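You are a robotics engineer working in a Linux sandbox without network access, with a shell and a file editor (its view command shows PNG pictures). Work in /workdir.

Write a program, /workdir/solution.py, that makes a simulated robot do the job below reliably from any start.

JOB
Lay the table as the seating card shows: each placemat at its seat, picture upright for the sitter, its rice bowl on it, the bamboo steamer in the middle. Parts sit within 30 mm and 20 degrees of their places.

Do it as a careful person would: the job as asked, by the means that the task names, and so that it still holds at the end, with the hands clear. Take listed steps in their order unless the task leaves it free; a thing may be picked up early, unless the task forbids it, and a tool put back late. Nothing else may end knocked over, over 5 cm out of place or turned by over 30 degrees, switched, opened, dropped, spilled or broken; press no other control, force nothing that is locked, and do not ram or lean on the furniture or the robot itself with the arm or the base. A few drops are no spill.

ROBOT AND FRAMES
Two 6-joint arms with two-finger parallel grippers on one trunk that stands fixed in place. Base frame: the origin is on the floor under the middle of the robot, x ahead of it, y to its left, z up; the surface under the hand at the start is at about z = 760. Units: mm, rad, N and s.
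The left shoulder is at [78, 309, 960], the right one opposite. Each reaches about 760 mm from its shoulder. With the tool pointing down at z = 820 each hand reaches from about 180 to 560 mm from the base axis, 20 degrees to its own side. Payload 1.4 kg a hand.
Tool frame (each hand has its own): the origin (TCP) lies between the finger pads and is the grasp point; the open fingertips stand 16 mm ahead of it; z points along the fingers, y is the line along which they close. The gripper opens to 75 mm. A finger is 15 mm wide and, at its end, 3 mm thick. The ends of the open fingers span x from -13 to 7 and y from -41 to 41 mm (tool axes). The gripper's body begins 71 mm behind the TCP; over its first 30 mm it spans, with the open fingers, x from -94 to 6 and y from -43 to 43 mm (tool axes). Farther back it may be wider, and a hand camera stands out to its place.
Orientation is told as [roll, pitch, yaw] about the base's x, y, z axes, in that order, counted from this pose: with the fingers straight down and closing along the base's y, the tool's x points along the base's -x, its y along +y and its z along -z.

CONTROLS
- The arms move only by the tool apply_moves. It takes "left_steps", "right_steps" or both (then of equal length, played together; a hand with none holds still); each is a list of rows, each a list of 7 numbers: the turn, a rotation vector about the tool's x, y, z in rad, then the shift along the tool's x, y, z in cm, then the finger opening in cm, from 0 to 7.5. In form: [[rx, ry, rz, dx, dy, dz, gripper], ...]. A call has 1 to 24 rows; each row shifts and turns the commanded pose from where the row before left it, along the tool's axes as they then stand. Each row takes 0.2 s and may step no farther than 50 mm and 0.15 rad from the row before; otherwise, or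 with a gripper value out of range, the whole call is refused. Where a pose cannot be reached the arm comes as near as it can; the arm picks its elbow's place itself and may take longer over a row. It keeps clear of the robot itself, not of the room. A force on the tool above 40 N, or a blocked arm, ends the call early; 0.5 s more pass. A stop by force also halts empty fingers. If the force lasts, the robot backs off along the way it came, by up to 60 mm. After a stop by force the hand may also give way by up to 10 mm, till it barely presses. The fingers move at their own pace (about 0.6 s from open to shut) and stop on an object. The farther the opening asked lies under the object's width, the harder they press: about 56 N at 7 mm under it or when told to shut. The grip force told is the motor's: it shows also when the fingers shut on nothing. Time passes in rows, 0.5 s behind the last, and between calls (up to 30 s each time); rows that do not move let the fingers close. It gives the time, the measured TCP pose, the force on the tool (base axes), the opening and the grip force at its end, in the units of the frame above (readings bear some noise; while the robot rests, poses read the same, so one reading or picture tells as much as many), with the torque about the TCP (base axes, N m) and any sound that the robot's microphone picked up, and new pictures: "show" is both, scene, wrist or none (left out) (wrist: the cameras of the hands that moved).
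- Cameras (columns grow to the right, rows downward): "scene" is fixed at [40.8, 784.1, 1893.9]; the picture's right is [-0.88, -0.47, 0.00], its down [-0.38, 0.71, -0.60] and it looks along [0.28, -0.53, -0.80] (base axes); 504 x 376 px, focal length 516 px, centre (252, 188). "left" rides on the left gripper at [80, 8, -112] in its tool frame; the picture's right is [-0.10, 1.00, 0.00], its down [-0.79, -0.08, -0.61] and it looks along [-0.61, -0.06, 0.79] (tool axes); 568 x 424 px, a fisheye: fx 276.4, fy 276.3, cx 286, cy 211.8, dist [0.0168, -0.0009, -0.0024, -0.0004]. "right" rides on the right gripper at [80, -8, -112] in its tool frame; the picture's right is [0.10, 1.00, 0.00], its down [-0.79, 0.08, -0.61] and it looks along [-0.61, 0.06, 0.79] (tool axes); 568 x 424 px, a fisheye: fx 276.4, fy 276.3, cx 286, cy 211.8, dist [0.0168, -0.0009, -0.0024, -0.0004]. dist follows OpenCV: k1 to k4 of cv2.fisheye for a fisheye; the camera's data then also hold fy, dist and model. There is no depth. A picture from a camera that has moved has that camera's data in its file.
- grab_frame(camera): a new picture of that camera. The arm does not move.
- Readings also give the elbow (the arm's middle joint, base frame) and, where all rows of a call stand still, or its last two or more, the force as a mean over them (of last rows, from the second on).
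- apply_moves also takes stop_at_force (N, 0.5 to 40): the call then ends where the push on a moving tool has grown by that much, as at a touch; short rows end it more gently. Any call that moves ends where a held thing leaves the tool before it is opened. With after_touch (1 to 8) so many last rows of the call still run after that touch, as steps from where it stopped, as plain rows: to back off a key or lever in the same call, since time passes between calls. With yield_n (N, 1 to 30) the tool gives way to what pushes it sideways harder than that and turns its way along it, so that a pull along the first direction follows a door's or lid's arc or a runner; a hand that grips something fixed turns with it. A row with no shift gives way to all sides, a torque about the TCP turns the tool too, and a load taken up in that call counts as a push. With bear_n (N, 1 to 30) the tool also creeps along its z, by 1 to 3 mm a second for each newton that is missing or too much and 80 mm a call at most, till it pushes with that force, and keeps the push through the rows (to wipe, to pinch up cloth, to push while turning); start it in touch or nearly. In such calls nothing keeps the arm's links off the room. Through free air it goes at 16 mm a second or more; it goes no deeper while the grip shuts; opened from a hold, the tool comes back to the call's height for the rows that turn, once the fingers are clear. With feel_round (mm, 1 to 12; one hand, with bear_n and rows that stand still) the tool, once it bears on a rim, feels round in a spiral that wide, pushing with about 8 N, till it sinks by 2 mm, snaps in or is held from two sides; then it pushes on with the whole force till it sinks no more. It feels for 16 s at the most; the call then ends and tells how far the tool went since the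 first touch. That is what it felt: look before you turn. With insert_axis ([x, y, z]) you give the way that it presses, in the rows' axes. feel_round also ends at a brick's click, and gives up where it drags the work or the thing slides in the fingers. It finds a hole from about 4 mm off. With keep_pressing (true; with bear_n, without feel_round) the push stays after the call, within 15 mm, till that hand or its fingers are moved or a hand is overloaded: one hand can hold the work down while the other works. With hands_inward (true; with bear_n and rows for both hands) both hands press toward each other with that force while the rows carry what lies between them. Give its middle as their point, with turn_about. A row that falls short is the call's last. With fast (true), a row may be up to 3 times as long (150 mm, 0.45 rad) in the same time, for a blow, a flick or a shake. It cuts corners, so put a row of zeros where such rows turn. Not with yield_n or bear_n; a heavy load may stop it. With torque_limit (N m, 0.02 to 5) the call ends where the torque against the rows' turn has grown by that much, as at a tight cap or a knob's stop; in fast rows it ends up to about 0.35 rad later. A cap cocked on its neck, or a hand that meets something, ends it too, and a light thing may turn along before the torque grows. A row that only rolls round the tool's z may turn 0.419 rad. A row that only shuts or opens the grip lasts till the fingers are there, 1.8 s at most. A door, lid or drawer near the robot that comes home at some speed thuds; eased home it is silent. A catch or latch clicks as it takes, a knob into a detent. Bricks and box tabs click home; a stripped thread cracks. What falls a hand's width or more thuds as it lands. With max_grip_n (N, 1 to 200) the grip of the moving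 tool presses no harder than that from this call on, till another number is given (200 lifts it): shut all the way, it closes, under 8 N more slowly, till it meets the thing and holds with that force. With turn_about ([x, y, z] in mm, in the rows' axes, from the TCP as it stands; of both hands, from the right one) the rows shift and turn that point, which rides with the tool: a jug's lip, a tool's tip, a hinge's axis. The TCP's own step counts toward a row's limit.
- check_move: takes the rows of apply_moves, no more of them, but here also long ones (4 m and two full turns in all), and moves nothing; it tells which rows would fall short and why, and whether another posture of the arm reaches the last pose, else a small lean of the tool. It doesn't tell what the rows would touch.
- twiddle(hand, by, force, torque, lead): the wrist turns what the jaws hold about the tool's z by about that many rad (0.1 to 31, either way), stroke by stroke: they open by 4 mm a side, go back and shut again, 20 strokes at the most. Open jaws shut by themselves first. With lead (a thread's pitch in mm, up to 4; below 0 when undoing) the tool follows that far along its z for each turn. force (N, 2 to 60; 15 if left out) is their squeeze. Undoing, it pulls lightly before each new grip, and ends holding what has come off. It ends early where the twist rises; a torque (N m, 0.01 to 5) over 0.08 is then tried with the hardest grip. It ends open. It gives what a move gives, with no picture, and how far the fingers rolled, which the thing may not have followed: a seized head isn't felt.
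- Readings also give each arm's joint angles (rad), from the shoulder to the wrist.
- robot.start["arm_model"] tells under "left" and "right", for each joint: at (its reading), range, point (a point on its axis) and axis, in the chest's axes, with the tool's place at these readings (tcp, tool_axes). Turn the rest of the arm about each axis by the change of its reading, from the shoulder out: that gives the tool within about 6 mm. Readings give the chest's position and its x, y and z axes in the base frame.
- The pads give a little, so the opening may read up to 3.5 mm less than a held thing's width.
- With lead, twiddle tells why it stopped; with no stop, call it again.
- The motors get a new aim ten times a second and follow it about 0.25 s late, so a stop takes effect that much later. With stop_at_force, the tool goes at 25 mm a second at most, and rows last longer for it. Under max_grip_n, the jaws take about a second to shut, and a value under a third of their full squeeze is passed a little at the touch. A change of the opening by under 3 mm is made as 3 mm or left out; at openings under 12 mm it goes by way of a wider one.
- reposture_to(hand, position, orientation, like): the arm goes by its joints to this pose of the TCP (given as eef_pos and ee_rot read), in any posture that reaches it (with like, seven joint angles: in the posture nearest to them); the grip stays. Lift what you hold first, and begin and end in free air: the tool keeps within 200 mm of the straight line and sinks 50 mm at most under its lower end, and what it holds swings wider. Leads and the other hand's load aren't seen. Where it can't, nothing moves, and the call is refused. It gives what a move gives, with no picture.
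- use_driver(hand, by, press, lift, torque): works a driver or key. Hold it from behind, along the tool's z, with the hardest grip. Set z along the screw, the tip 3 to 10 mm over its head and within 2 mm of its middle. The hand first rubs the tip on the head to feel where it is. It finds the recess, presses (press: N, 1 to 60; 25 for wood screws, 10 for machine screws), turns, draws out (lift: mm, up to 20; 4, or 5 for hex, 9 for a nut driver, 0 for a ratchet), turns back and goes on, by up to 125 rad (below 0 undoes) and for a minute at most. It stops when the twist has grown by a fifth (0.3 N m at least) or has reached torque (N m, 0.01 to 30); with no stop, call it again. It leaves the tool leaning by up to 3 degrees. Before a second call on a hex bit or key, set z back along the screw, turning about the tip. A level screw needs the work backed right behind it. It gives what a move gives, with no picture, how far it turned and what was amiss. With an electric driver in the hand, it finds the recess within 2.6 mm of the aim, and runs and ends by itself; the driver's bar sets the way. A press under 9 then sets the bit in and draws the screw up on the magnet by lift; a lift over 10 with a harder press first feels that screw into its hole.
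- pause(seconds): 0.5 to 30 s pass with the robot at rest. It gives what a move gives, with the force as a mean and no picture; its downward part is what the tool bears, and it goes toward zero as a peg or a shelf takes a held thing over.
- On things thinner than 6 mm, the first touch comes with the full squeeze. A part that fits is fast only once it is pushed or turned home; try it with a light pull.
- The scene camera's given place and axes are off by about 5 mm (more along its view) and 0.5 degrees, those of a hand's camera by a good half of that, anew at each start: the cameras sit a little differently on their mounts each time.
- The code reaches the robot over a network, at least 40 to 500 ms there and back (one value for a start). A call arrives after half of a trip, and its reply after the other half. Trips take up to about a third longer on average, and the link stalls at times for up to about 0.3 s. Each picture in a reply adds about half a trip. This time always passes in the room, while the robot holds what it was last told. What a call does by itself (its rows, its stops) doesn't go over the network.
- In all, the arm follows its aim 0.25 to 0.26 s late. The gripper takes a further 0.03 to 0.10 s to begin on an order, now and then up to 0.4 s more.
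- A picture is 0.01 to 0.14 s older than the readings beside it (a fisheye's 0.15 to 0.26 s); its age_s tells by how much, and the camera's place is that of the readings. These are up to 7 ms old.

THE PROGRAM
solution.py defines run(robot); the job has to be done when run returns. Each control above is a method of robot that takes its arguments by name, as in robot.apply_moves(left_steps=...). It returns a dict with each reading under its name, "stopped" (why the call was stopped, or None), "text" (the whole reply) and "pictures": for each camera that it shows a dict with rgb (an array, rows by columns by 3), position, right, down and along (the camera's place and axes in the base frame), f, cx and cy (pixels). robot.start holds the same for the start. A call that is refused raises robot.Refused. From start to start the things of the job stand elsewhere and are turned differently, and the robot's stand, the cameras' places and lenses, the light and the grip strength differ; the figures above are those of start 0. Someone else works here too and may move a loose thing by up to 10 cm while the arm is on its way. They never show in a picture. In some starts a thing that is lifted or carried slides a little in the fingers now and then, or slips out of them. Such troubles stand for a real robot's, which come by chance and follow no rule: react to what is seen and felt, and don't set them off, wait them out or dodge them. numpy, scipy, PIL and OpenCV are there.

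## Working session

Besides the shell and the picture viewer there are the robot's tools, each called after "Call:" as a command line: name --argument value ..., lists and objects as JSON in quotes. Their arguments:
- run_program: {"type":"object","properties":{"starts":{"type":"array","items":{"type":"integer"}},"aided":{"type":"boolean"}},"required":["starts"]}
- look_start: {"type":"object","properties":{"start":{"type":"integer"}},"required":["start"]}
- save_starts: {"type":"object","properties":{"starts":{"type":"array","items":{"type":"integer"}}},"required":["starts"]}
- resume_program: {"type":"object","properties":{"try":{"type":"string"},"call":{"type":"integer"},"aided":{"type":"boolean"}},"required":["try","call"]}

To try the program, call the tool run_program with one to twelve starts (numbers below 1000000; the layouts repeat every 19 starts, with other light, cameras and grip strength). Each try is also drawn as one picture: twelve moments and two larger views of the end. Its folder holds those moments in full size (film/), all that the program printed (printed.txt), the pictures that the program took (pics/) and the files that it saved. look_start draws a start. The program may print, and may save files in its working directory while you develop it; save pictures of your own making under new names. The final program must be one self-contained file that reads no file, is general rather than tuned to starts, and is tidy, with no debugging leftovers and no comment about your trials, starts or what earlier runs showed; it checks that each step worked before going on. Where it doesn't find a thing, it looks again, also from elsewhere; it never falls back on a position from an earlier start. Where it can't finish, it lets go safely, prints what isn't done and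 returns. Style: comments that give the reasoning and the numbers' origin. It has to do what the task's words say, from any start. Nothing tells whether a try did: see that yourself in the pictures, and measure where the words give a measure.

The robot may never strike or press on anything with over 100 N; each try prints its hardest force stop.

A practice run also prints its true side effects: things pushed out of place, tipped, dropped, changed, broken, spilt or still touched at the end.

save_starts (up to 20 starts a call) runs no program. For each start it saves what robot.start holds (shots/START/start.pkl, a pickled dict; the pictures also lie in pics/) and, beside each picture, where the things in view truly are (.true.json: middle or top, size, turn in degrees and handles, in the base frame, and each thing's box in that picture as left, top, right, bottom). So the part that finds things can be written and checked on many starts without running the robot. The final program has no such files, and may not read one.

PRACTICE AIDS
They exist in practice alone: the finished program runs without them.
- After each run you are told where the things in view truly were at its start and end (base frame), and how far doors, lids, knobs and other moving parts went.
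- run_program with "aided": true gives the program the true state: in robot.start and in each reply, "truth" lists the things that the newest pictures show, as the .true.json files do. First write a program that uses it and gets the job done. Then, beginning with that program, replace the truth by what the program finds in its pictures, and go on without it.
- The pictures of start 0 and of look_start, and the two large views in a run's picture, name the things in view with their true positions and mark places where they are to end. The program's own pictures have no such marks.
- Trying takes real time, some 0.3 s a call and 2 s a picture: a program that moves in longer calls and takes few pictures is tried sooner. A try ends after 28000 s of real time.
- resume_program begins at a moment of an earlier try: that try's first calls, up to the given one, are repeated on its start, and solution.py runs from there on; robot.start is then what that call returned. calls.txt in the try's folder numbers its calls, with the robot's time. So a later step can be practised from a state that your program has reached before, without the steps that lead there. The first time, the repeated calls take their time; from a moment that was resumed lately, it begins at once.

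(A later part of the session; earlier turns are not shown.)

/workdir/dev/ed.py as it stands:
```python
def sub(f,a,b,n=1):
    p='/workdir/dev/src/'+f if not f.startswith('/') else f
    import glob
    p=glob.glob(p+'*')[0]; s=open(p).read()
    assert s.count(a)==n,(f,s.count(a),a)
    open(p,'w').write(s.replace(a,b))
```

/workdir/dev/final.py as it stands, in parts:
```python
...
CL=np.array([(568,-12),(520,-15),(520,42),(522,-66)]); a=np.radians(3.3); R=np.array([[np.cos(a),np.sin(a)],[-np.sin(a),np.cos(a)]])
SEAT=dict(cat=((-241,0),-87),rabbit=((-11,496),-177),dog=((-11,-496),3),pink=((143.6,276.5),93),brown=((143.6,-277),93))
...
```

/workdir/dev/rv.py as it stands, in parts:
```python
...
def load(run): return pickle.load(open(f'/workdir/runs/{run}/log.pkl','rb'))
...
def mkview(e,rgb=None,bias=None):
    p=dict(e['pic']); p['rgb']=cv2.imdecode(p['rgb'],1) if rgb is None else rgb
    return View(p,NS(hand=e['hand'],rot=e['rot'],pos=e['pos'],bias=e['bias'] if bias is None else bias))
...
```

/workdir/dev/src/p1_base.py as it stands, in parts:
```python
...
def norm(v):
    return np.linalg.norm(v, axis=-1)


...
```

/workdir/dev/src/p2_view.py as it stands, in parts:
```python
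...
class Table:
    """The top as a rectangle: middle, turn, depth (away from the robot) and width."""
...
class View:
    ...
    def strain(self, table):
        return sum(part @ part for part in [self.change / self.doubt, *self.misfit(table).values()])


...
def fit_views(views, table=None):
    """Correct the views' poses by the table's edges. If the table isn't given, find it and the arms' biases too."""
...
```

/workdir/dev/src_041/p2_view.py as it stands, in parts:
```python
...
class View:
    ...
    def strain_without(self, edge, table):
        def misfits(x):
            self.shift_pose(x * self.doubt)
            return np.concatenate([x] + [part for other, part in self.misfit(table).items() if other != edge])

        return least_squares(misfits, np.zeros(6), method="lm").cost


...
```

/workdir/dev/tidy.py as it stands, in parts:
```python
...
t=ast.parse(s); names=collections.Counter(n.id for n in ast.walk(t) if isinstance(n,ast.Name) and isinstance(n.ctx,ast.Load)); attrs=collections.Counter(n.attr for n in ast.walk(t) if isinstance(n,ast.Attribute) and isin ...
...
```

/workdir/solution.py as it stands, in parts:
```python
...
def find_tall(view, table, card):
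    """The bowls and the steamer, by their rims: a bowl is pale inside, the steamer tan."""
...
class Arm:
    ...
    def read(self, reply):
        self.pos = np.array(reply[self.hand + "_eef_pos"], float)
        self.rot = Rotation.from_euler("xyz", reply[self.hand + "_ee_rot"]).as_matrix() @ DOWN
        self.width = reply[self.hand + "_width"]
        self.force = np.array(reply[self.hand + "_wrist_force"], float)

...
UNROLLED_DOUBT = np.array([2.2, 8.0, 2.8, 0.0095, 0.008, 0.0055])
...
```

```bash
cd /workdir/dev; export OMP_NUM_THREADS=1 OPENBLAS_NUM_THREADS=1; python3 - <<'E'
from ed import sub
sub('p4','''        self.force = np.array(reply[self.hand + "_wrist_force"], float)
''','')
sub('p6',', "F", round(norm(arm.force)))',')')
E
python3 tidy.py; cat > t102.py <<'E'
from rv import *
old={}; exec(open('src/p1_base.py').read()+open('src_041/p2_view.py').read(),old)
n=d=z=0
for run in sys.argv[1:]:
  for i,e in enumerate(load(run)):
    if e['tag']!='look_from': continue
    T=Table(e['table']); vs=[]
    for f in (old['fit_views'],fit_views):
        v=mkview(e); v.strain_without=old['View'].strain_without.__get__(v)
        if not v.rolled: v.doubt=UNROLLED_DOUBT
        f([v],T); vs.append(v)
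    n+=1; z+=not vs[1].edges
    if list(vs[0].edges)!=list(vs[1].edges):
        tr=[np.array(t['centre'][:2]) for t in e['truth'] if 'bowl' in t['name']]
        er=[[round(min(norm(t.xy-q) for q in tr)) for t in find_tall(v,T,None) if t.kind=='bowl'] for v in vs] if tr else ''
        print(run,i,vs[0].rolled,[(list(v.edges),round(v.strain(T))) for v in vs],er)
print(n,z)
v=mkview(e); v.wood*=0; fit_views([v],T); print(v.edges,v.change)
E
timeout 200 python3 t102.py 041_start74 041_start75 041_start69 > /tmp/a.txt 2>&1 & timeout 200 python3 t102.py 041_start71 041_start76 041_start80 041_start77; wait; cat /tmp/a.txt; grep -n -i -E "trial|start [0-9]|earlier run|debug|todo" ../solution.py | grep '#\|"""'
```

```text
undefined set() lines 2014
240 8
{} [0. 0. 0. 0. 0. 0.]
242 3
{} [0. 0. 0. 0. 0. 0.]
```

```bash
cd /workdir; cp -r dev/src dev/src_042; cp solution.py dev/solution_042.py; python3 -c "import ast;ast.parse(open('solution.py').read())"
```

```text
(no output)
```

Call:
run_program --starts '[95,96,97,98,99,100,101,102,103,104]' --aided false

```text
start 95: the program ran to its end; ended at 969 s after 564 calls; force stops 1, the hardest at 40 N; side effects: none; picture: runs/042_start95/film.png
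truly, at the start (base frame, mm): cat placemat middle [504.0, -119.0, 762.0], turned -24.0 degrees; rice bowl middle [340.0, 219.0, 789.0], turned 6.0 degrees; rabbit placemat middle [545.0, 67.0, 766.0], turned -154.0 degrees; rice bowl middle [321.0, 381.0, 789.0], turned 170.0 degrees; pink bear placemat middle [553.0, 69.0, 762.0], turned 91.0 degrees; rice bowl middle [559.0, 307.0, 789.0], turned 80.0 degrees; brown bear placemat middle [491.0, -38.0, 770.0], turned -162.0 degrees; rice bowl middle [360.0, -523.0, 789.0], turned -78.0 degrees; dog placemat middle [524.0, -104.0, 766.0], turned 51.0 degrees; rice bowl middle [326.0, -239.0, 789.0], turned -92.0 degrees; bamboo steamer middle [590.0, -387.0, 786.0], turned 72.0 degrees
truly, at the end (base frame, mm): cat placemat middle [330.0, -28.0, 762.0], turned -87.0 degrees; rice bowl middle [330.0, -18.0, 793.0], turned -24.0 degrees; rabbit placemat middle [532.0, 478.0, 762.0], turned -179.0 degrees; rice bowl middle [528.0, 477.0, 793.0], turned -112.0 degrees; pink bear placemat middle [695.0, 268.0, 762.0], turned 92.0 degrees; rice bowl middle [684.0, 266.0, 793.0], turned 107.0 degrees; brown bear placemat middle [730.0, -271.0, 762.0], turned 89.0 degrees; rice bowl middle [729.0, -276.0, 793.0], turned -81.0 degrees; dog placemat middle [586.0, -510.0, 762.0], turned 0.0 degrees; rice bowl middle [577.0, -505.0, 793.0], turned -20.0 degrees; bamboo steamer middle [548.0, -14.0, 786.0], turned 17.0 degrees
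Next: park a bowl, [562. 307.] to [368. 518.]
Next: park a bowl, [ 322. -239.] to [ 294. -177.]
Next: park a steamer, [ 587. -388.] to [ 362. -344.]
Next: peel a mat off, [490. -37.] to [359.  39.]
Next: skim a mat off, [544.  67.] to [523.  99.]
Next: skim a mat off, [533.  89.] to [551. 124.]
Next: peel a mat off, [ 521. -103.] to [ 641. -188.]
Could not peel a mat off: right arm: stopped in row 4 (right hand): the force on the tool passed its limit at 40 N (the readings are from after the stop); the commanded pose is now the measured one
Next: peel a mat off, [ 526. -103.] to [ 633. -174.]
Next: peel a mat off, [ 644. -172.] to [ 573. -295.]
Next: drag a mat to its seat, [ 579. -301.] to [ 581. -508.]
Next: turn a mat, [ 565. -524.] to [ 519. -466.]
Next: drag a mat to its seat, [ 515. -455.] to [ 581. -508.]
Next: drag a mat to its seat, [ 597. -519.] to [ 581. -508.]
Next: peel a mat off, [576. 178.] to [586. 285.]
Next: drag a mat to its seat, [604. 283.] to [530. 480.]
Next: drag a mat to its seat, [542.  92.] to [695. 269.]
Next: turn a mat, [534. 492.] to [522. 436.]
Next: drag a mat to its seat, [534. 438.] to [530. 480.]
Next: drag a mat aside, [ 503. -123.] to [ 471. -128.]
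Next: drag a mat to its seat, [356.  35.] to [594.  34.]
Next: drag a mat to its seat, [588.  42.] to [ 655. -195.]
Next: drag a mat to its seat, [ 688. -196.] to [ 723. -282.]
Next: drag a mat to its seat, [ 475. -128.] to [327. -27.]
Next: turn a mat, [306. -10.] to [395.  -2.]
Next: drag a mat to its seat, [397.  -3.] to [327. -27.]
Next: set a bowl in its place, [ 353. -521.] to [ 724. -278.]
Next: set a bowl in its place, [363. 511.] to [695. 267.]
Next: set a bowl in its place, [ 287. -175.] to [ 580. -510.]
Next: set a bowl in its place, [322. 381.] to [531. 479.]
Next: set a bowl in its place, [339. 219.] to [326. -27.]
Next: set a steamer in its place, [ 354. -343.] to [548. -14.]
The table is laid.

start 96: the program ran to its end; ended at 969 s after 547 calls; force stops 0; side effects: none; picture: runs/042_start96/film.png
truly, at the start (base frame, mm): cat placemat middle [496.0, -110.0, 762.0], turned -28.0 degrees; rice bowl middle [355.0, 164.0, 789.0], turned 174.0 degrees; rabbit placemat middle [551.0, 73.0, 766.0], turned -158.0 degrees; rice bowl middle [311.0, 321.0, 789.0], turned 84.0 degrees; pink bear placemat middle [560.0, 74.0, 762.0], turned 87.0 degrees; rice bowl middle [515.0, 283.0, 789.0], turned 41.0 degrees; brown bear placemat middle [489.0, -28.0, 770.0], turned -166.0 degrees; rice bowl middle [346.0, -484.0, 789.0], turned -51.0 degrees; dog placemat middle [517.0, -97.0, 766.0], turned 47.0 degrees; rice bowl middle [318.0, -233.0, 789.0], turned -88.0 degrees; bamboo steamer middle [567.0, -380.0, 786.0], turned -37.0 degrees
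truly, at the end (base frame, mm): cat placemat middle [331.0, -23.0, 762.0], turned -85.0 degrees; rice bowl middle [329.0, -25.0, 793.0], turned 158.0 degrees; rabbit placemat middle [528.0, 489.0, 762.0], turned -179.0 degrees; rice bowl middle [527.0, 490.0, 793.0], turned 166.0 degrees; pink bear placemat middle [682.0, 271.0, 762.0], turned 98.0 degrees; rice bowl middle [685.0, 271.0, 793.0], turned 81.0 degrees; brown bear placemat middle [734.0, -281.0, 762.0], turned 100.0 degrees; rice bowl middle [726.0, -288.0, 793.0], turned -113.0 degrees; dog placemat middle [589.0, -507.0, 762.0], turned 0.0 degrees; rice bowl middle [587.0, -509.0, 793.0], turned -22.0 degrees; bamboo steamer middle [552.0, -17.0, 786.0], turned -103.0 degrees
Next: park a bowl, [515. 283.] to [348. 464.]
Next: park a bowl, [ 343. -485.] to [ 328. -569.]
Next: park a steamer, [ 567. -377.] to [ 368. -397.]
Next: ease the card off a seat
Next: ease the card off a seat
Next: ease the card off a seat
Next: peel a mat off, [489. -26.] to [352.  11.]
Next: skim a mat off, [550.  77.] to [537.  97.]
Next: peel a mat off, [524. 119.] to [542. 281.]
Next: drag a mat to its seat, [539. 280.] to [529. 481.]
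Next: drag a mat to its seat, [550.  95.] to [676. 275.]
Next: drag a mat to its seat, [673. 258.] to [676. 275.]
Next: peel a mat off, [516. -94.] to [ 607. -198.]
Next: peel a mat off, [ 626. -192.] to [ 606. -266.]
Next: drag a mat to its seat, [ 621. -271.] to [ 585. -510.]
Next: drag a mat to its seat, [345.   1.] to [617.  44.]
Next: drag a mat to its seat, [625.  43.] to [ 679. -102.]
Next: drag a mat to its seat, [667. -92.] to [ 713. -238.]
Next: turn a mat, [ 726. -218.] to [ 632. -281.]
Next: drag a mat to its seat, [ 636. -286.] to [ 727. -283.]
Next: turn a mat, [ 585. -526.] to [ 553. -486.]
Next: drag a mat to its seat, [ 553. -485.] to [ 585. -510.]
Next: drag a mat to its seat, [ 497. -110.] to [326. -27.]
Next: drag a mat to its seat, [367. -25.] to [326. -27.]
Next: drag a mat to its seat, [340. -35.] to [326. -27.]
Next: set a bowl in its place, [ 318. -572.] to [ 730. -282.]
Next: set a bowl in its place, [348. 467.] to [685. 268.]
Next: set a bowl in its place, [ 317. -231.] to [ 586. -509.]
Next: set a bowl in its place, [309. 320.] to [528. 484.]
Next: set a bowl in its place, [352. 161.] to [327. -26.]
Next: set a steamer in its place, [ 364. -400.] to [549. -15.]
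Did not set a steamer in its place: something is not where it was seen
The table is laid.

start 97: the program ran to its end; ended at 1081 s after 585 calls; force stops 0; side effects: none; picture: runs/042_start97/film.png
truly, at the start (base frame, mm): cat placemat middle [505.0, -114.0, 762.0], turned -18.0 degrees; rice bowl middle [320.0, 211.0, 789.0], turned -109.0 degrees; rabbit placemat middle [527.0, 75.0, 766.0], turned -148.0 degrees; rice bowl middle [353.0, 378.0, 789.0], turned 166.0 degrees; pink bear placemat middle [536.0, 77.0, 762.0], turned 97.0 degrees; rice bowl middle [546.0, 325.0, 789.0], turned -88.0 degrees; brown bear placemat middle [484.0, -35.0, 770.0], turned -156.0 degrees; rice bowl middle [376.0, -467.0, 789.0], turned -16.0 degrees; dog placemat middle [524.0, -98.0, 766.0], turned 57.0 degrees; rice bowl middle [313.0, -235.0, 789.0], turned -7.0 degrees; bamboo steamer middle [589.0, -389.0, 786.0], turned -50.0 degrees
truly, at the end (base frame, mm): cat placemat middle [333.0, -36.0, 762.0], turned -85.0 degrees; rice bowl middle [326.0, -40.0, 793.0], turned -122.0 degrees; rabbit placemat middle [528.0, 476.0, 762.0], turned -171.0 degrees; rice bowl middle [527.0, 479.0, 793.0], turned -174.0 degrees; pink bear placemat middle [701.0, 288.0, 762.0], turned 97.0 degrees; rice bowl middle [698.0, 269.0, 793.0], turned -55.0 degrees; brown bear placemat middle [727.0, -282.0, 762.0], turned 97.0 degrees; rice bowl middle [729.0, -279.0, 793.0], turned -23.0 degrees; dog placemat middle [589.0, -500.0, 762.0], turned 2.0 degrees; rice bowl middle [589.0, -502.0, 793.0], turned 57.0 degrees; bamboo steamer middle [557.0, -20.0, 786.0], turned -109.0 degrees
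Next: park a bowl, [551. 321.] to [368. 514.]
Next: park a bowl, [ 376. -471.] to [ 389. -356.]
Next: park a steamer, [ 587. -395.] to [ 360. -538.]
Next: ease the card off a seat
Next: ease the card off a seat
Next: ease the card off a seat
Next: ease the card off a seat
Next: ease the card off a seat
Next: skim a mat off, [482. -35.] to [505. -66.]
Next: peel a mat off, [ 561. -110.] to [ 616. -276.]
Next: skim a mat off, [530.  84.] to [549. 118.]
Next: peel a mat off, [ 612. -148.] to [ 612. -281.]
Next: turn a mat, [ 616. -275.] to [ 563. -416.]
Next: drag a mat to its seat, [ 559. -423.] to [ 683. -321.]
Next: drag a mat to its seat, [ 684. -320.] to [ 729. -283.]
Next: peel a mat off, [563. 144.] to [577. 279.]
Next: drag a mat to its seat, [603. 280.] to [530. 479.]
Next: drag a mat to its seat, [539.  77.] to [696. 288.]
Next: turn a mat, [700. 294.] to [660. 311.]
Next: drag a mat to its seat, [665. 307.] to [696. 288.]
Next: drag a mat to its seat, [535. 508.] to [530. 479.]
Next: peel a mat off, [556. -91.] to [563.  74.]
Next: drag a mat to its seat, [ 507. -114.] to [366. -46.]
Next: drag a mat to its seat, [570.  79.] to [ 559. -176.]
Next: drag a mat to its seat, [ 571. -169.] to [ 588. -510.]
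Next: drag a mat to its seat, [ 595. -479.] to [ 588. -510.]
Next: drag a mat to its seat, [377. -57.] to [330. -29.]
Next: set a bowl in its place, [ 392. -365.] to [ 729. -282.]
Next: set a bowl in its place, [366. 520.] to [700. 276.]
Next: set a bowl in its place, [ 314. -234.] to [ 589. -506.]
Next: set a bowl in its place, [359. 371.] to [532. 474.]
Next: set a bowl in its place, [323. 205.] to [332. -34.]
Next: set a steamer in its place, [ 368. -538.] to [552. -16.]
The table is laid.

start 98: the program ran to its end; ended at 941 s after 520 calls; force stops 0; side effects: none; picture: runs/042_start98/film.png
truly, at the start (base frame, mm): cat placemat middle [474.0, -163.0, 762.0], turned -23.0 degrees; rice bowl middle [258.0, 190.0, 789.0], turned 66.0 degrees; rabbit placemat middle [513.0, 23.0, 766.0], turned -153.0 degrees; rice bowl middle [273.0, 350.0, 789.0], turned 100.0 degrees; pink bear placemat middle [522.0, 25.0, 762.0], turned 92.0 degrees; rice bowl middle [492.0, 275.0, 789.0], turned -89.0 degrees; brown bear placemat middle [460.0, -83.0, 770.0], turned -161.0 degrees; rice bowl middle [258.0, -485.0, 789.0], turned 34.0 degrees; dog placemat middle [494.0, -149.0, 766.0], turned 52.0 degrees; rice bowl middle [263.0, -238.0, 789.0], turned 5.0 degrees; bamboo steamer middle [491.0, -403.0, 786.0], turned -154.0 degrees
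truly, at the end (base frame, mm): cat placemat middle [280.0, -75.0, 762.0], turned -84.0 degrees; rice bowl middle [280.0, -69.0, 793.0], turned 53.0 degrees; rabbit placemat middle [478.0, 425.0, 762.0], turned -178.0 degrees; rice bowl middle [477.0, 423.0, 793.0], turned 65.0 degrees; pink bear placemat middle [649.0, 215.0, 762.0], turned 92.0 degrees; rice bowl middle [644.0, 215.0, 793.0], turned 168.0 degrees; brown bear placemat middle [674.0, -331.0, 762.0], turned 94.0 degrees; rice bowl middle [670.0, -340.0, 793.0], turned 170.0 degrees; dog placemat middle [537.0, -556.0, 762.0], turned 6.0 degrees; rice bowl middle [530.0, -557.0, 793.0], turned 84.0 degrees; bamboo steamer middle [493.0, -66.0, 786.0], turned -166.0 degrees
Next: park a bowl, [492. 276.] to [328. 476.]
Did not park a bowl: something is not where it was seen
Next: park a steamer, [ 487. -403.] to [ 342. -584.]
Next: ease the card off a seat
Next: ease the card off a seat
Next: peel a mat off, [457. -79.] to [358. -22.]
Next: peel a mat off, [391. -59.] to [333. -20.]
Next: skim a mat off, [513.  25.] to [492.  58.]
Next: skim a mat off, [490.  66.] to [467.  97.]
Next: skim a mat off, [488.  70.] to [464. 101.]
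Next: peel a mat off, [427. 138.] to [444. 282.]
Next: peel a mat off, [438. 280.] to [438. 318.]
Next: drag a mat to its seat, [475. 139.] to [647. 219.]
Next: drag a mat to its seat, [439. 313.] to [480. 431.]
Next: peel a mat off, [ 493. -142.] to [ 613. -226.]
Next: peel a mat off, [ 558. -110.] to [ 582. -310.]
Next: drag a mat to its seat, [ 613. -333.] to [ 531. -560.]
Next: drag a mat aside, [ 472. -165.] to [ 442. -179.]
Next: drag a mat to its seat, [339. -13.] to [ 606. -119.]
Next: drag a mat to its seat, [ 599. -124.] to [ 620. -320.]
Next: drag a mat to its seat, [ 622. -324.] to [ 663. -337.]
Next: drag a mat to its seat, [ 436. -179.] to [320. -76.]
Next: drag a mat to its seat, [324. -67.] to [276. -76.]
Next: set a bowl in its place, [ 281. -422.] to [ 672. -335.]
Next: set a bowl in its place, [333. 475.] to [648. 215.]
Next: set a bowl in its place, [ 259. -234.] to [ 531. -558.]
Next: set a bowl in its place, [274. 352.] to [479. 428.]
Next: set a bowl in its place, [256. 190.] to [276. -76.]
Next: set a steamer in its place, [ 338. -577.] to [498. -66.]
The table is laid.

start 99: the program ran to its end; ended at 1001 s after 548 calls; force stops 0; side effects: none; picture: runs/042_start99/film.png
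truly, at the start (base frame, mm): cat placemat middle [502.0, -114.0, 762.0], turned -27.0 degrees; rice bowl middle [295.0, 177.0, 789.0], turned 64.0 degrees; rabbit placemat middle [554.0, 69.0, 766.0], turned -157.0 degrees; rice bowl middle [317.0, 403.0, 789.0], turned -98.0 degrees; pink bear placemat middle [563.0, 70.0, 762.0], turned 88.0 degrees; rice bowl middle [505.0, 273.0, 789.0], turned 176.0 degrees; brown bear placemat middle [493.0, -33.0, 770.0], turned -165.0 degrees; rice bowl middle [352.0, -477.0, 789.0], turned -166.0 degrees; dog placemat middle [523.0, -101.0, 766.0], turned 48.0 degrees; rice bowl middle [321.0, -243.0, 789.0], turned -91.0 degrees; bamboo steamer middle [576.0, -343.0, 786.0], turned 172.0 degrees
truly, at the end (base frame, mm): cat placemat middle [335.0, -34.0, 762.0], turned -81.0 degrees; rice bowl middle [326.0, -38.0, 793.0], turned 44.0 degrees; rabbit placemat middle [524.0, 486.0, 762.0], turned -172.0 degrees; rice bowl middle [521.0, 485.0, 793.0], turned -138.0 degrees; pink bear placemat middle [674.0, 278.0, 762.0], turned 95.0 degrees; rice bowl middle [684.0, 272.0, 793.0], turned -33.0 degrees; brown bear placemat middle [741.0, -285.0, 762.0], turned 91.0 degrees; rice bowl middle [730.0, -285.0, 793.0], turned 159.0 degrees; dog placemat middle [597.0, -513.0, 762.0], turned -1.0 degrees; rice bowl middle [596.0, -504.0, 793.0], turned -35.0 degrees; bamboo steamer middle [558.0, -17.0, 786.0], turned 124.0 degrees
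Next: park a bowl, [ 349. -479.] to [ 342. -582.]
Next: park a steamer, [ 582. -338.] to [ 379. -409.]
Next: park a bowl, [506. 272.] to [380. 273.]
Next: ease the card off a seat
Next: ease the card off a seat
Next: ease the card off a seat
Next: ease the card off a seat
Next: peel a mat off, [496. -26.] to [359.  11.]
Next: skim a mat off, [554.  74.] to [533. 107.]
Next: peel a mat off, [512. 147.] to [570. 290.]
Next: drag a mat to its seat, [568. 296.] to [525. 480.]
Next: drag a mat to its seat, [550. 105.] to [675. 275.]
Next: drag a mat to its seat, [674. 279.] to [675. 275.]
Next: peel a mat off, [525. -99.] to [ 612. -194.]
Next: peel a mat off, [ 614. -196.] to [ 592. -279.]
Next: drag a mat to its seat, [ 599. -275.] to [ 596. -509.]
Next: turn a mat, [ 590. -524.] to [ 555. -486.]
Next: drag a mat to its seat, [ 554. -487.] to [ 596. -509.]
Next: drag a mat aside, [ 500. -109.] to [ 461. -152.]
Next: drag a mat aside, [ 455. -159.] to [ 479. -261.]
Next: drag a mat to its seat, [347.   9.] to [ 576. -105.]
Next: drag a mat to its seat, [581. -89.] to [ 679. -211.]
Next: drag a mat to its seat, [ 672. -183.] to [ 735. -280.]
Next: drag a mat to its seat, [ 715. -266.] to [ 735. -280.]
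Next: drag a mat to its seat, [ 474. -265.] to [331. -30.]
Next: set a bowl in its place, [ 345. -577.] to [ 739. -279.]
Next: set a bowl in its place, [381. 264.] to [683. 276.]
Next: set a bowl in its place, [ 327. -244.] to [ 599. -510.]
Next: set a bowl in its place, [315. 397.] to [523. 482.]
Next: set a bowl in its place, [296. 178.] to [334. -32.]
Could not set a bowl in its place: left arm: stopped in row 7 (left hand): the held thing left the tool; the commanded pose is now the measured one
Next: set a bowl in its place, [296. 125.] to [335. -32.]
Next: set a steamer in its place, [ 383. -409.] to [553. -15.]
Did not set a steamer in its place: something is not where it was seen
The table is laid.

start 100: the program ran to its end; ended at 1034 s after 558 calls; force stops 0; side effects: none; picture: runs/042_start100/film.png
truly, at the start (base frame, mm): cat placemat middle [431.0, -40.0, 762.0], turned -35.0 degrees; rice bowl middle [249.0, 238.0, 789.0], turned 7.0 degrees; rabbit placemat middle [509.0, 134.0, 766.0], turned -165.0 degrees; rice bowl middle [302.0, 436.0, 789.0], turned -124.0 degrees; pink bear placemat middle [518.0, 134.0, 762.0], turned 80.0 degrees; rice bowl middle [479.0, 362.0, 789.0], turned -78.0 degrees; brown bear placemat middle [434.0, 42.0, 770.0], turned -173.0 degrees; rice bowl middle [300.0, -442.0, 789.0], turned -109.0 degrees; dog placemat middle [454.0, -30.0, 766.0], turned 40.0 degrees; rice bowl middle [268.0, -254.0, 789.0], turned -20.0 degrees; bamboo steamer middle [514.0, -339.0, 786.0], turned 137.0 degrees
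truly, at the end (base frame, mm): cat placemat middle [280.0, 18.0, 762.0], turned -85.0 degrees; rice bowl middle [285.0, 27.0, 793.0], turned -26.0 degrees; rabbit placemat middle [481.0, 532.0, 762.0], turned -173.0 degrees; rice bowl middle [481.0, 531.0, 793.0], turned -153.0 degrees; pink bear placemat middle [648.0, 320.0, 762.0], turned 93.0 degrees; rice bowl middle [646.0, 318.0, 793.0], turned -140.0 degrees; brown bear placemat middle [667.0, -242.0, 762.0], turned 89.0 degrees; rice bowl middle [673.0, -235.0, 793.0], turned 147.0 degrees; dog placemat middle [528.0, -460.0, 762.0], turned -5.0 degrees; rice bowl middle [528.0, -458.0, 793.0], turned 162.0 degrees; bamboo steamer middle [505.0, 29.0, 786.0], turned 140.0 degrees
Next: park a bowl, [477. 362.] to [226. 554.]
Next: park a bowl, [ 265. -254.] to [ 245. -126.]
Next: park a steamer, [ 511. -333.] to [ 333. -271.]
Next: ease the card off a seat
Next: ease the card off a seat
Next: peel a mat off, [431.  45.] to [370. 105.]
Next: peel a mat off, [392.  58.] to [345.  82.]
Next: peel a mat off, [351.  76.] to [339. 127.]
Next: peel a mat off, [450. -27.] to [ 541. -131.]
Next: peel a mat off, [ 547. -130.] to [ 550. -191.]
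Next: drag a mat to its seat, [ 550. -187.] to [ 535. -456.]
Next: drag a mat aside, [507. 143.] to [525. 240.]
Next: skim a mat off, [432. -35.] to [417. -54.]
Next: skim a mat off, [515. 219.] to [525. 257.]
Next: peel a mat off, [547. 310.] to [547. 433.]
Next: drag a mat to its seat, [553. 429.] to [478. 534.]
Next: drag a mat to its seat, [531. 245.] to [644. 322.]
Next: drag a mat to its seat, [635. 307.] to [644. 322.]
Next: drag a mat aside, [338. 123.] to [409. 164.]
Next: turn a mat, [428. -37.] to [286.  26.]
Next: turn a mat, [280.  25.] to [338.  -1.]
Next: drag a mat to its seat, [338.  -1.] to [276.  26.]
Next: drag a mat to its seat, [416. 176.] to [ 556. -252.]
Next: drag a mat to its seat, [ 559. -241.] to [ 671. -245.]
Next: set a bowl in its place, [ 295. -440.] to [ 670. -235.]
Next: set a bowl in its place, [230. 556.] to [645. 322.]
Next: set a bowl in its place, [ 237. -127.] to [ 530. -457.]
Next: set a bowl in its place, [302. 436.] to [480. 534.]
Next: set a bowl in its place, [247. 239.] to [276.  23.]
Next: set a steamer in its place, [ 334. -273.] to [498.  38.]
The table is laid.

start 101: the program ran to its end; ended at 991 s after 498 calls; force stops 0; side effects: none; picture: runs/042_start101/film.png
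truly, at the start (base frame, mm): cat placemat middle [438.0, -56.0, 762.0], turned -39.0 degrees; rice bowl middle [249.0, 155.0, 789.0], turned -92.0 degrees; rabbit placemat middle [526.0, 113.0, 766.0], turned -169.0 degrees; rice bowl middle [266.0, 394.0, 789.0], turned -84.0 degrees; pink bear placemat middle [535.0, 112.0, 762.0], turned 76.0 degrees; rice bowl middle [440.0, 333.0, 789.0], turned -20.0 degrees; brown bear placemat middle [446.0, 26.0, 770.0], turned -177.0 degrees; rice bowl middle [305.0, -460.0, 789.0], turned -143.0 degrees; dog placemat middle [461.0, -47.0, 766.0], turned 36.0 degrees; rice bowl middle [322.0, -248.0, 789.0], turned -88.0 degrees; bamboo steamer middle [541.0, -379.0, 786.0], turned -119.0 degrees
truly, at the end (base frame, mm): cat placemat middle [277.0, -26.0, 762.0], turned -92.0 degrees; rice bowl middle [269.0, -28.0, 793.0], turned -105.0 degrees; rabbit placemat middle [479.0, 492.0, 762.0], turned -174.0 degrees; rice bowl middle [472.0, 494.0, 793.0], turned -125.0 degrees; pink bear placemat middle [652.0, 277.0, 762.0], turned 104.0 degrees; rice bowl middle [647.0, 277.0, 793.0], turned 82.0 degrees; brown bear placemat middle [681.0, -278.0, 762.0], turned 92.0 degrees; rice bowl middle [673.0, -286.0, 793.0], turned 60.0 degrees; dog placemat middle [529.0, -508.0, 762.0], turned -4.0 degrees; rice bowl middle [522.0, -513.0, 793.0], turned -69.0 degrees; bamboo steamer middle [508.0, -14.0, 786.0], turned -89.0 degrees
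Next: park a bowl, [ 300. -460.] to [ 265. -377.]
Next: park a steamer, [ 538. -380.] to [ 344. -533.]
Next: park a bowl, [439. 333.] to [330. 277.]
Next: ease the card off a seat
Next: ease the card off a seat
Next: peel a mat off, [458. -39.] to [ 556. -161.]
Next: drag a mat to its seat, [528. 113.] to [478. 482.]
Next: peel a mat off, [580. -96.] to [551. 103.]
Next: peel a mat off, [ 539. -166.] to [ 562. -203.]
Next: drag a mat to its seat, [ 576. -200.] to [ 532. -508.]
Next: skim a mat off, [435. -49.] to [416. -15.]
Next: drag a mat to its seat, [442. -55.] to [276. -25.]
Next: drag a mat to its seat, [539. 105.] to [ 533. -146.]
Next: drag a mat to its seat, [ 558. -122.] to [ 675. -282.]
Next: drag a mat to its seat, [478. 500.] to [478. 482.]
Next: skim a mat off, [480. 484.] to [498. 450.]
Next: peel a mat off, [512. 398.] to [542. 288.]
Next: drag a mat aside, [551. 291.] to [474. 205.]
Next: drag a mat to its seat, [490. 481.] to [648. 280.]
Next: drag a mat to its seat, [473. 197.] to [478. 482.]
Next: set a bowl in its place, [ 255. -378.] to [ 673. -282.]
Next: set a bowl in its place, [326. 271.] to [648. 274.]
Next: set a bowl in its place, [ 318. -252.] to [ 526. -508.]
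Next: set a bowl in its place, [266. 394.] to [479. 487.]
Next: set a bowl in its place, [255. 165.] to [278. -23.]
Next: set a steamer in its place, [ 342. -531.] to [498. -14.]
The table is laid.

start 102: the program ran to its end; ended at 989 s after 558 calls; force stops 0; side effects: none; picture: runs/042_start102/film.png
truly, at the start (base frame, mm): cat placemat middle [452.0, -56.0, 762.0], turned -27.0 degrees; rice bowl middle [293.0, 231.0, 789.0], turned -100.0 degrees; rabbit placemat middle [501.0, 129.0, 766.0], turned -157.0 degrees; rice bowl middle [280.0, 439.0, 789.0], turned 119.0 degrees; pink bear placemat middle [510.0, 130.0, 762.0], turned 88.0 degrees; rice bowl middle [502.0, 368.0, 789.0], turned -65.0 degrees; brown bear placemat middle [442.0, 26.0, 770.0], turned -165.0 degrees; rice bowl middle [289.0, -417.0, 789.0], turned 146.0 degrees; dog placemat middle [473.0, -42.0, 766.0], turned 48.0 degrees; rice bowl middle [296.0, -248.0, 789.0], turned -72.0 degrees; bamboo steamer middle [504.0, -311.0, 786.0], turned -153.0 degrees
truly, at the end (base frame, mm): cat placemat middle [285.0, 23.0, 762.0], turned -97.0 degrees; rice bowl middle [281.0, 24.0, 793.0], turned -127.0 degrees; rabbit placemat middle [483.0, 529.0, 762.0], turned -173.0 degrees; rice bowl middle [478.0, 526.0, 793.0], turned 90.0 degrees; pink bear placemat middle [651.0, 333.0, 762.0], turned 88.0 degrees; rice bowl middle [652.0, 334.0, 793.0], turned -144.0 degrees; brown bear placemat middle [672.0, -225.0, 762.0], turned 95.0 degrees; rice bowl middle [670.0, -232.0, 793.0], turned -53.0 degrees; dog placemat middle [545.0, -458.0, 762.0], turned -7.0 degrees; rice bowl middle [532.0, -462.0, 793.0], turned 143.0 degrees; bamboo steamer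 middle [503.0, 32.0, 786.0], turned 147.0 degrees
Next: park a bowl, [501. 367.] to [327. 573.]
Next: park a bowl, [ 295. -251.] to [ 389. -526.]
Next: park a steamer, [ 503. -314.] to [ 303. -240.]
Next: ease the card off a seat
Next: ease the card off a seat
Next: peel a mat off, [440.  35.] to [349.  87.]
Next: peel a mat off, [346.  68.] to [326.  85.]
Next: skim a mat off, [500. 136.] to [484. 154.]
Next: skim a mat off, [473. 163.] to [488. 199.]
Next: peel a mat off, [472. -39.] to [ 563. -143.]
Next: peel a mat off, [ 560. -145.] to [ 575. -200.]
Next: drag a mat to its seat, [ 581. -203.] to [ 534. -461.]
Next: drag a mat to its seat, [ 522. -456.] to [ 534. -461.]
Next: peel a mat off, [508. 233.] to [547. 379.]
Next: drag a mat to its seat, [554. 396.] to [478. 527.]
Next: drag a mat to its seat, [495. 197.] to [648. 333.]
Next: turn a mat, [463. 543.] to [503. 482.]
Next: drag a mat to its seat, [506. 480.] to [478. 527.]
Next: drag a mat aside, [452. -55.] to [404. -84.]
Next: drag a mat to its seat, [309.  86.] to [543.  48.]
Next: drag a mat to its seat, [562.  56.] to [ 586. -146.]
Next: drag a mat to its seat, [ 619. -145.] to [ 676. -236.]
Next: drag a mat to its seat, [398. -93.] to [278.  20.]
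Next: turn a mat, [326.  32.] to [282. -51.]
Next: drag a mat to its seat, [272. -57.] to [278.  20.]
Next: set a bowl in its place, [ 287. -421.] to [ 673. -233.]
Next: set a bowl in its place, [323. 568.] to [647. 322.]
Next: set a bowl in its place, [ 388. -511.] to [ 538. -462.]
Next: set a bowl in its place, [279. 436.] to [480. 526.]
Next: set a bowl in its place, [292. 229.] to [280.  21.]
Next: set a steamer in its place, [ 308. -251.] to [499.  33.]
The table is laid.

start 103: the program ran to its end; ended at 1052 s after 542 calls; force stops 0; side effects: none; picture: runs/042_start103/film.png
truly, at the start (base frame, mm): cat placemat middle [453.0, -28.0, 762.0], turned -39.0 degrees; rice bowl middle [276.0, 197.0, 789.0], turned 53.0 degrees; rabbit placemat middle [540.0, 142.0, 766.0], turned -169.0 degrees; rice bowl middle [278.0, 382.0, 789.0], turned 54.0 degrees; pink bear placemat middle [549.0, 141.0, 762.0], turned 76.0 degrees; rice bowl middle [494.0, 363.0, 789.0], turned -4.0 degrees; brown bear placemat middle [460.0, 54.0, 770.0], turned -177.0 degrees; rice bowl middle [313.0, -473.0, 789.0], turned 118.0 degrees; dog placemat middle [476.0, -19.0, 766.0], turned 36.0 degrees; rice bowl middle [287.0, -245.0, 789.0], turned 115.0 degrees; bamboo steamer middle [550.0, -336.0, 786.0], turned 130.0 degrees
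truly, at the end (base frame, mm): cat placemat middle [272.0, 29.0, 762.0], turned -91.0 degrees; rice bowl middle [274.0, 24.0, 793.0], turned 36.0 degrees; rabbit placemat middle [480.0, 538.0, 762.0], turned -178.0 degrees; rice bowl middle [477.0, 534.0, 793.0], turned 14.0 degrees; pink bear placemat middle [652.0, 331.0, 762.0], turned 85.0 degrees; rice bowl middle [638.0, 332.0, 793.0], turned -98.0 degrees; brown bear placemat middle [669.0, -228.0, 762.0], turned 88.0 degrees; rice bowl middle [668.0, -235.0, 793.0], turned -69.0 degrees; dog placemat middle [529.0, -460.0, 762.0], turned 2.0 degrees; rice bowl middle [527.0, -460.0, 793.0], turned -44.0 degrees; bamboo steamer middle [497.0, 41.0, 786.0], turned 142.0 degrees
Next: park a bowl, [493. 357.] to [290. 527.]
Next: park a bowl, [ 286. -247.] to [ 247. -127.]
Next: park a steamer, [ 548. -338.] to [ 317. -293.]
Next: ease the card off a seat
Next: ease the card off a seat
Next: ease the card off a seat
Next: ease the card off a seat
Next: ease the card off a seat
Next: peel a mat off, [464.  52.] to [468. 301.]
Next: peel a mat off, [475. -17.] to [ 566. -121.]
Next: peel a mat off, [ 582. -117.] to [ 584. -169.]
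Next: drag a mat to its seat, [ 604. -186.] to [ 536. -457.]
Next: turn a mat, [ 547. -498.] to [ 504. -403.]
Next: drag a mat to its seat, [ 495. -392.] to [ 536. -457.]
Next: turn a mat, [ 550. -456.] to [ 487. -464.]
Next: drag a mat to its seat, [ 485. -465.] to [ 536. -457.]
Next: turn a mat, [454. -33.] to [319.  27.]
Next: drag a mat to its seat, [332.  24.] to [279.  23.]
Next: peel a mat off, [519. 152.] to [470.  -6.]
Next: drag a mat to its seat, [558. 165.] to [646. 321.]
Next: drag a mat aside, [452.  -4.] to [416. -97.]
Next: drag a mat to its seat, [435. 328.] to [593. -44.]
Next: drag a mat to its seat, [582. -64.] to [ 661. -235.]
Next: drag a mat to its seat, [ 663. -249.] to [ 660. -231.]
Next: drag a mat to its seat, [ 413. -101.] to [451. 345.]
Next: drag a mat to its seat, [458. 356.] to [479. 531.]
Next: set a bowl in its place, [ 311. -469.] to [ 672. -231.]
Next: set a bowl in its place, [294. 524.] to [648. 323.]
Next: set a bowl in its place, [ 248. -129.] to [ 531. -458.]
Next: set a bowl in its place, [281. 378.] to [481. 533.]
Next: set a bowl in its place, [277. 197.] to [275.  26.]
Next: set a steamer in its place, [ 318. -293.] to [500.  36.]
The table is laid.

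start 104: the program ran to its end; ended at 959 s after 492 calls; force stops 0; side effects: none; picture: runs/042_start104/film.png
truly, at the start (base frame, mm): cat placemat middle [489.0, -97.0, 762.0], turned -20.0 degrees; rice bowl middle [249.0, 236.0, 789.0], turned -160.0 degrees; rabbit placemat middle [517.0, 92.0, 766.0], turned -150.0 degrees; rice bowl middle [244.0, 468.0, 789.0], turned 135.0 degrees; pink bear placemat middle [526.0, 94.0, 762.0], turned 95.0 degrees; rice bowl middle [505.0, 392.0, 789.0], turned -101.0 degrees; brown bear placemat middle [470.0, -17.0, 770.0], turned -158.0 degrees; rice bowl middle [334.0, -442.0, 789.0], turned 169.0 degrees; dog placemat middle [508.0, -81.0, 766.0], turned 55.0 degrees; rice bowl middle [255.0, -241.0, 789.0], turned 79.0 degrees; bamboo steamer middle [520.0, -315.0, 786.0], turned 179.0 degrees
truly, at the end (base frame, mm): cat placemat middle [285.0, 21.0, 762.0], turned -87.0 degrees; rice bowl middle [272.0, 27.0, 793.0], turned 163.0 degrees; rabbit placemat middle [484.0, 533.0, 762.0], turned -173.0 degrees; rice bowl middle [479.0, 526.0, 793.0], turned 79.0 degrees; pink bear placemat middle [652.0, 328.0, 762.0], turned 100.0 degrees; rice bowl middle [648.0, 321.0, 793.0], turned 11.0 degrees; brown bear placemat middle [681.0, -233.0, 762.0], turned 92.0 degrees; rice bowl middle [673.0, -223.0, 793.0], turned -110.0 degrees; dog placemat middle [537.0, -454.0, 762.0], turned 2.0 degrees; rice bowl middle [537.0, -449.0, 793.0], turned 168.0 degrees; bamboo steamer middle [500.0, 39.0, 786.0], turned 149.0 degrees
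Next: park a bowl, [503. 393.] to [328. 356.]
Next: park a bowl, [ 332. -443.] to [ 337. -124.]
Next: park a steamer, [ 519. -314.] to [ 323. -406.]
Next: peel a mat off, [473. -14.] to [333.  66.]
Next: skim a mat off, [519.  85.] to [496. 116.]
Next: peel a mat off, [493. 126.] to [474. 300.]
Next: drag a mat to its seat, [451. 301.] to [476. 533.]
Next: drag a mat to its seat, [517. 125.] to [644. 323.]
Next: turn a mat, [471. 578.] to [482. 465.]
Next: drag a mat to its seat, [467. 471.] to [476. 533.]
Next: peel a mat off, [504. -76.] to [528.  79.]
Next: peel a mat off, [537. -48.] to [ 593. -253.]
Next: drag a mat to its seat, [ 610. -249.] to [ 536. -457.]
Next: turn a mat, [ 570. -461.] to [ 522. -384.]
Next: drag a mat to its seat, [ 529. -382.] to [ 536. -457.]
Next: drag a mat aside, [326.  51.] to [439. 172.]
Next: drag a mat to its seat, [ 489. -101.] to [355.   9.]
Next: drag a mat to its seat, [355.  21.] to [278.  25.]
Next: drag a mat to its seat, [304.  33.] to [278.  25.]
Next: drag a mat to its seat, [408. 183.] to [ 600. -229.]
Next: drag a mat to its seat, [ 603. -232.] to [ 678. -229.]
Next: set a bowl in its place, [ 336. -133.] to [ 679. -232.]
Next: set a bowl in its place, [327. 348.] to [647. 326.]
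Next: set a bowl in its place, [ 254. -243.] to [ 535. -457.]
Next: set a bowl in its place, [243. 467.] to [480. 533.]
Next: set a bowl in its place, [248. 236.] to [280.  23.]
Next: set a steamer in its place, [ 318. -400.] to [499.  38.]
The table is laid.
```

```bash
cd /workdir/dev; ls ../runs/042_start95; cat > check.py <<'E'
"""End errors from pasted truth: per seat (mat x, y, yaw, its own bowl x, y), in the order cat rabbit pink brown dog; then the steamer."""
import sys,numpy as np
from final import CL,R,SEAT
for line in open(sys.argv[1]):
    v=np.array(line.split(),float); rows=dict(zip(('cat','rabbit','pink','brown','dog'),v[1:26].reshape(5,5))); st=v[26:28]
    c=CL[np.linalg.norm(CL-(rows['rabbit'][:2]+rows['dog'][:2])/2-(11,0),axis=1).argmin()]; out=[]; M=[]; B=[]; A=[]
    for k,r in rows.items():
        g=c+np.array(SEAT[k][0])@R; M.append(np.linalg.norm(r[:2]-g)); A.append(abs((r[2]-SEAT[k][1]+180)%360-180)); B.append(max(np.linalg.norm(r[3:]-g),np.linalg.norm(r[3:]-r[:2])))
    print(int(v[0]),'mats',np.round(M).astype(int),'deg',np.round(A).astype(int),'bowls',np.round(B).astype(int),'steamer to plan %.0f, to table centre %.0f'%(np.linalg.norm(st-c-np.array((-27,0))@R),np.linalg.norm(st-c)))
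E
cat > end042.txt <<'E'
95 330 -28 -87 330 -18 532 478 -179 528 477 695 268 92 684 266 730 -271 89 729 -276 586 -510 0 577 -505 548 -14
96 331 -23 -85 329 -25 528 489 -179 527 490 682 271 98 685 271 734 -281 100 726 -288 589 -507 0 587 -509 552 -17
97 333 -36 -85 326 -40 528 476 -171 527 479 701 288 97 698 269 727 -282 97 729 -279 589 -500 2 589 -502 557 -20
98 280 -75 -84 280 -69 478 425 -178 477 423 649 215 92 644 215 674 -331 94 670 -340 537 -556 6 530 -557 493 -66
99 335 -34 -81 326 -38 524 486 -172 521 485 674 278 95 684 272 741 -285 91 730 -285 597 -513 -1 596 -504 558 -17
100 280 18 -85 285 27 481 532 -173 481 531 648 320 93 646 318 667 -242 89 673 -235 528 -460 -5 528 -458 505 29
101 277 -26 -92 269 -28 479 492 -174 472 494 652 277 104 647 277 681 -278 92 673 -286 529 -508 -4 522 -513 508 -14
102 285 23 -97 281 24 483 529 -173 478 526 651 333 88 652 334 672 -225 95 670 -232 545 -458 -7 532 -462 503 32
103 272 29 -91 274 24 480 538 -178 477 534 652 331 85 638 332 669 -228 88 668 -235 529 -460 2 527 -460 497 41
104 285 21 -87 272 27 484 533 -173 479 526 652 328 100 648 321 681 -233 92 673 -223 537 -454 2 537 -449 500 39
E
python3 check.py end042.txt; cmp ../solution.py solution_042.py && echo same file
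```

```text
calls.txt
film
film.png
pics
printed.txt
solution.py
95 mats [ 3  6  4 10  2] deg [0 2 1 4 3] bowls [10  6 13  5 10] steamer to plan 7, to table centre 20
96 mats [ 5  6 14  7  4] deg [2 2 5 7 3] bowls [ 3  8 11 11  3] steamer to plan 11, to table centre 17
97 mats [12  7 17  2  9] deg [2 6 4 4 1] bowls [14  4 19  4  7] steamer to plan 17, to table centre 14
98 mats [5 6 3 8 6] deg [3 1 1 1 3] bowls [11  8  6 13 11] steamer to plan 3, to table centre 29
99 mats [11  6 22 14 13] deg [6 5 2 2 4] bowls [12  8 12 11 11] steamer to plan 17, to table centre 11
100 mats [10  5  6 20 11] deg [2 4 0 4 8] bowls [10  6  8 11 10] steamer to plan 17, to table centre 20
101 mats [ 4 13  9  6  9] deg [ 5  3 11  1  7] bowls [10 17  8 11 16] steamer to plan 15, to table centre 12
102 mats [8 8 8 7 9] deg [10  4  5  2 10] bowls [ 4 11  9 11 14] steamer to plan 13, to table centre 20
103 mats [ 7  2  7 10 11] deg [4 1 8 5 1] bowls [ 7  5 14 14 12] steamer to plan 4, to table centre 23
104 mats [9 5 5 7 1] deg [0 4 7 1 1] bowls [14 11  8 13  5] steamer to plan 7, to table centre 20
same file
```

View /workdir/runs/042_start99/film.png

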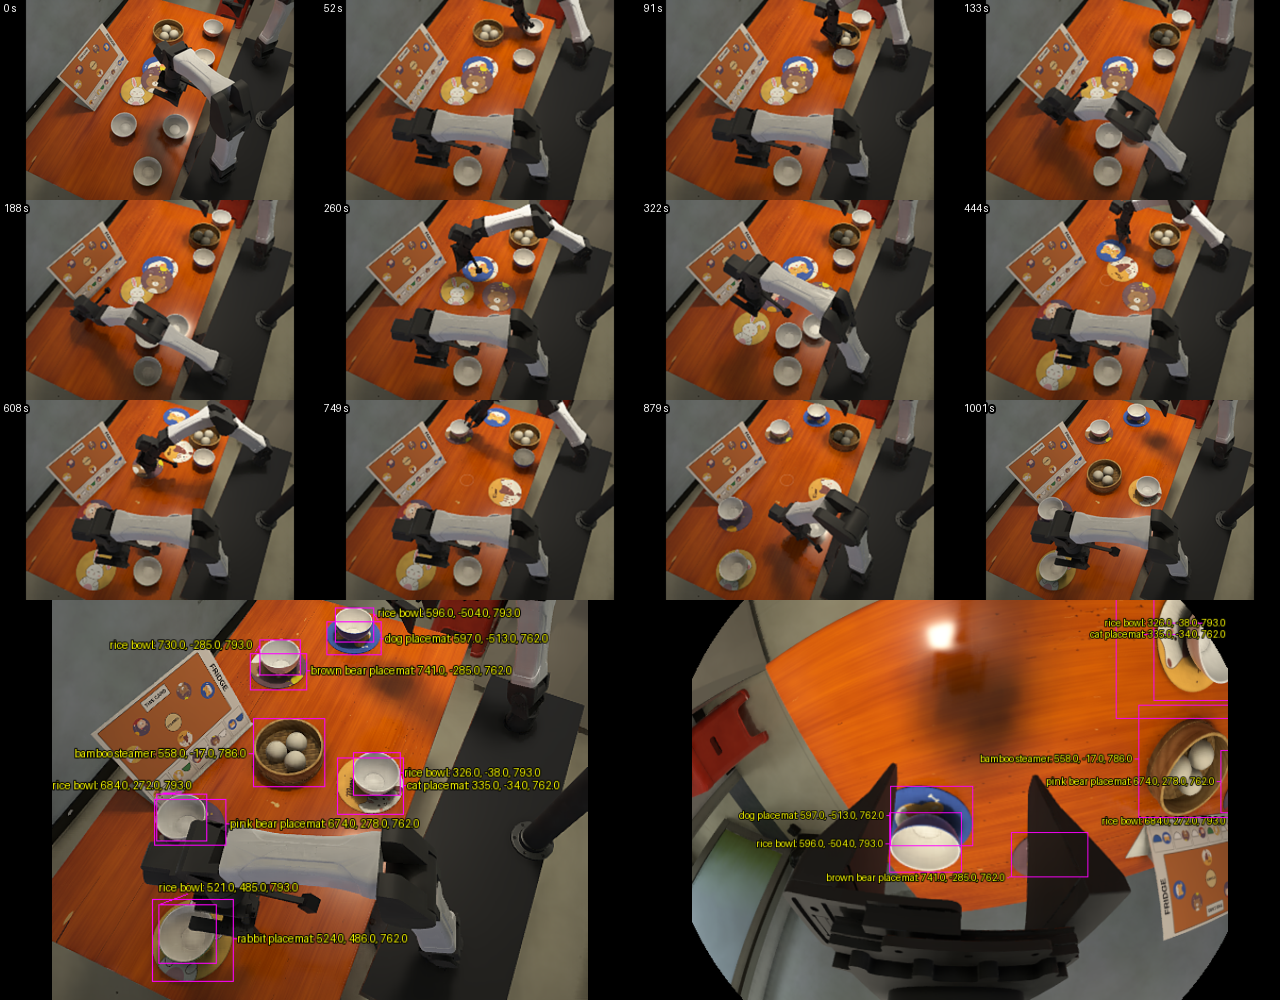

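```bash
cd /workdir; cat > dev/ends.py <<'E'
import cv2,glob,sys,numpy as np
t=[]
for d in sorted(glob.glob(f'/workdir/runs/{sys.argv[1]}_start*'),key=lambda d:int(d.split('start')[1])):
    im=cv2.imread(sorted(glob.glob(d+'/film/*.png'))[-1]); im=cv2.resize(im,(440,328)); cv2.putText(im,d.split('_')[-1],(4,18),0,.6,(0,255,255),2); t.append(im)
while len(t)%4: t.append(t[0]*0)
cv2.imwrite('/tmp/v.png',np.vstack([np.hstack(t[i:i+4]) for i in range(0,len(t),4)]))
E
ls runs/042_start95/film | tail -3; python3 dev/ends.py 042
```

```text
09_713s.png
10_836s.png
11_969s.png
```

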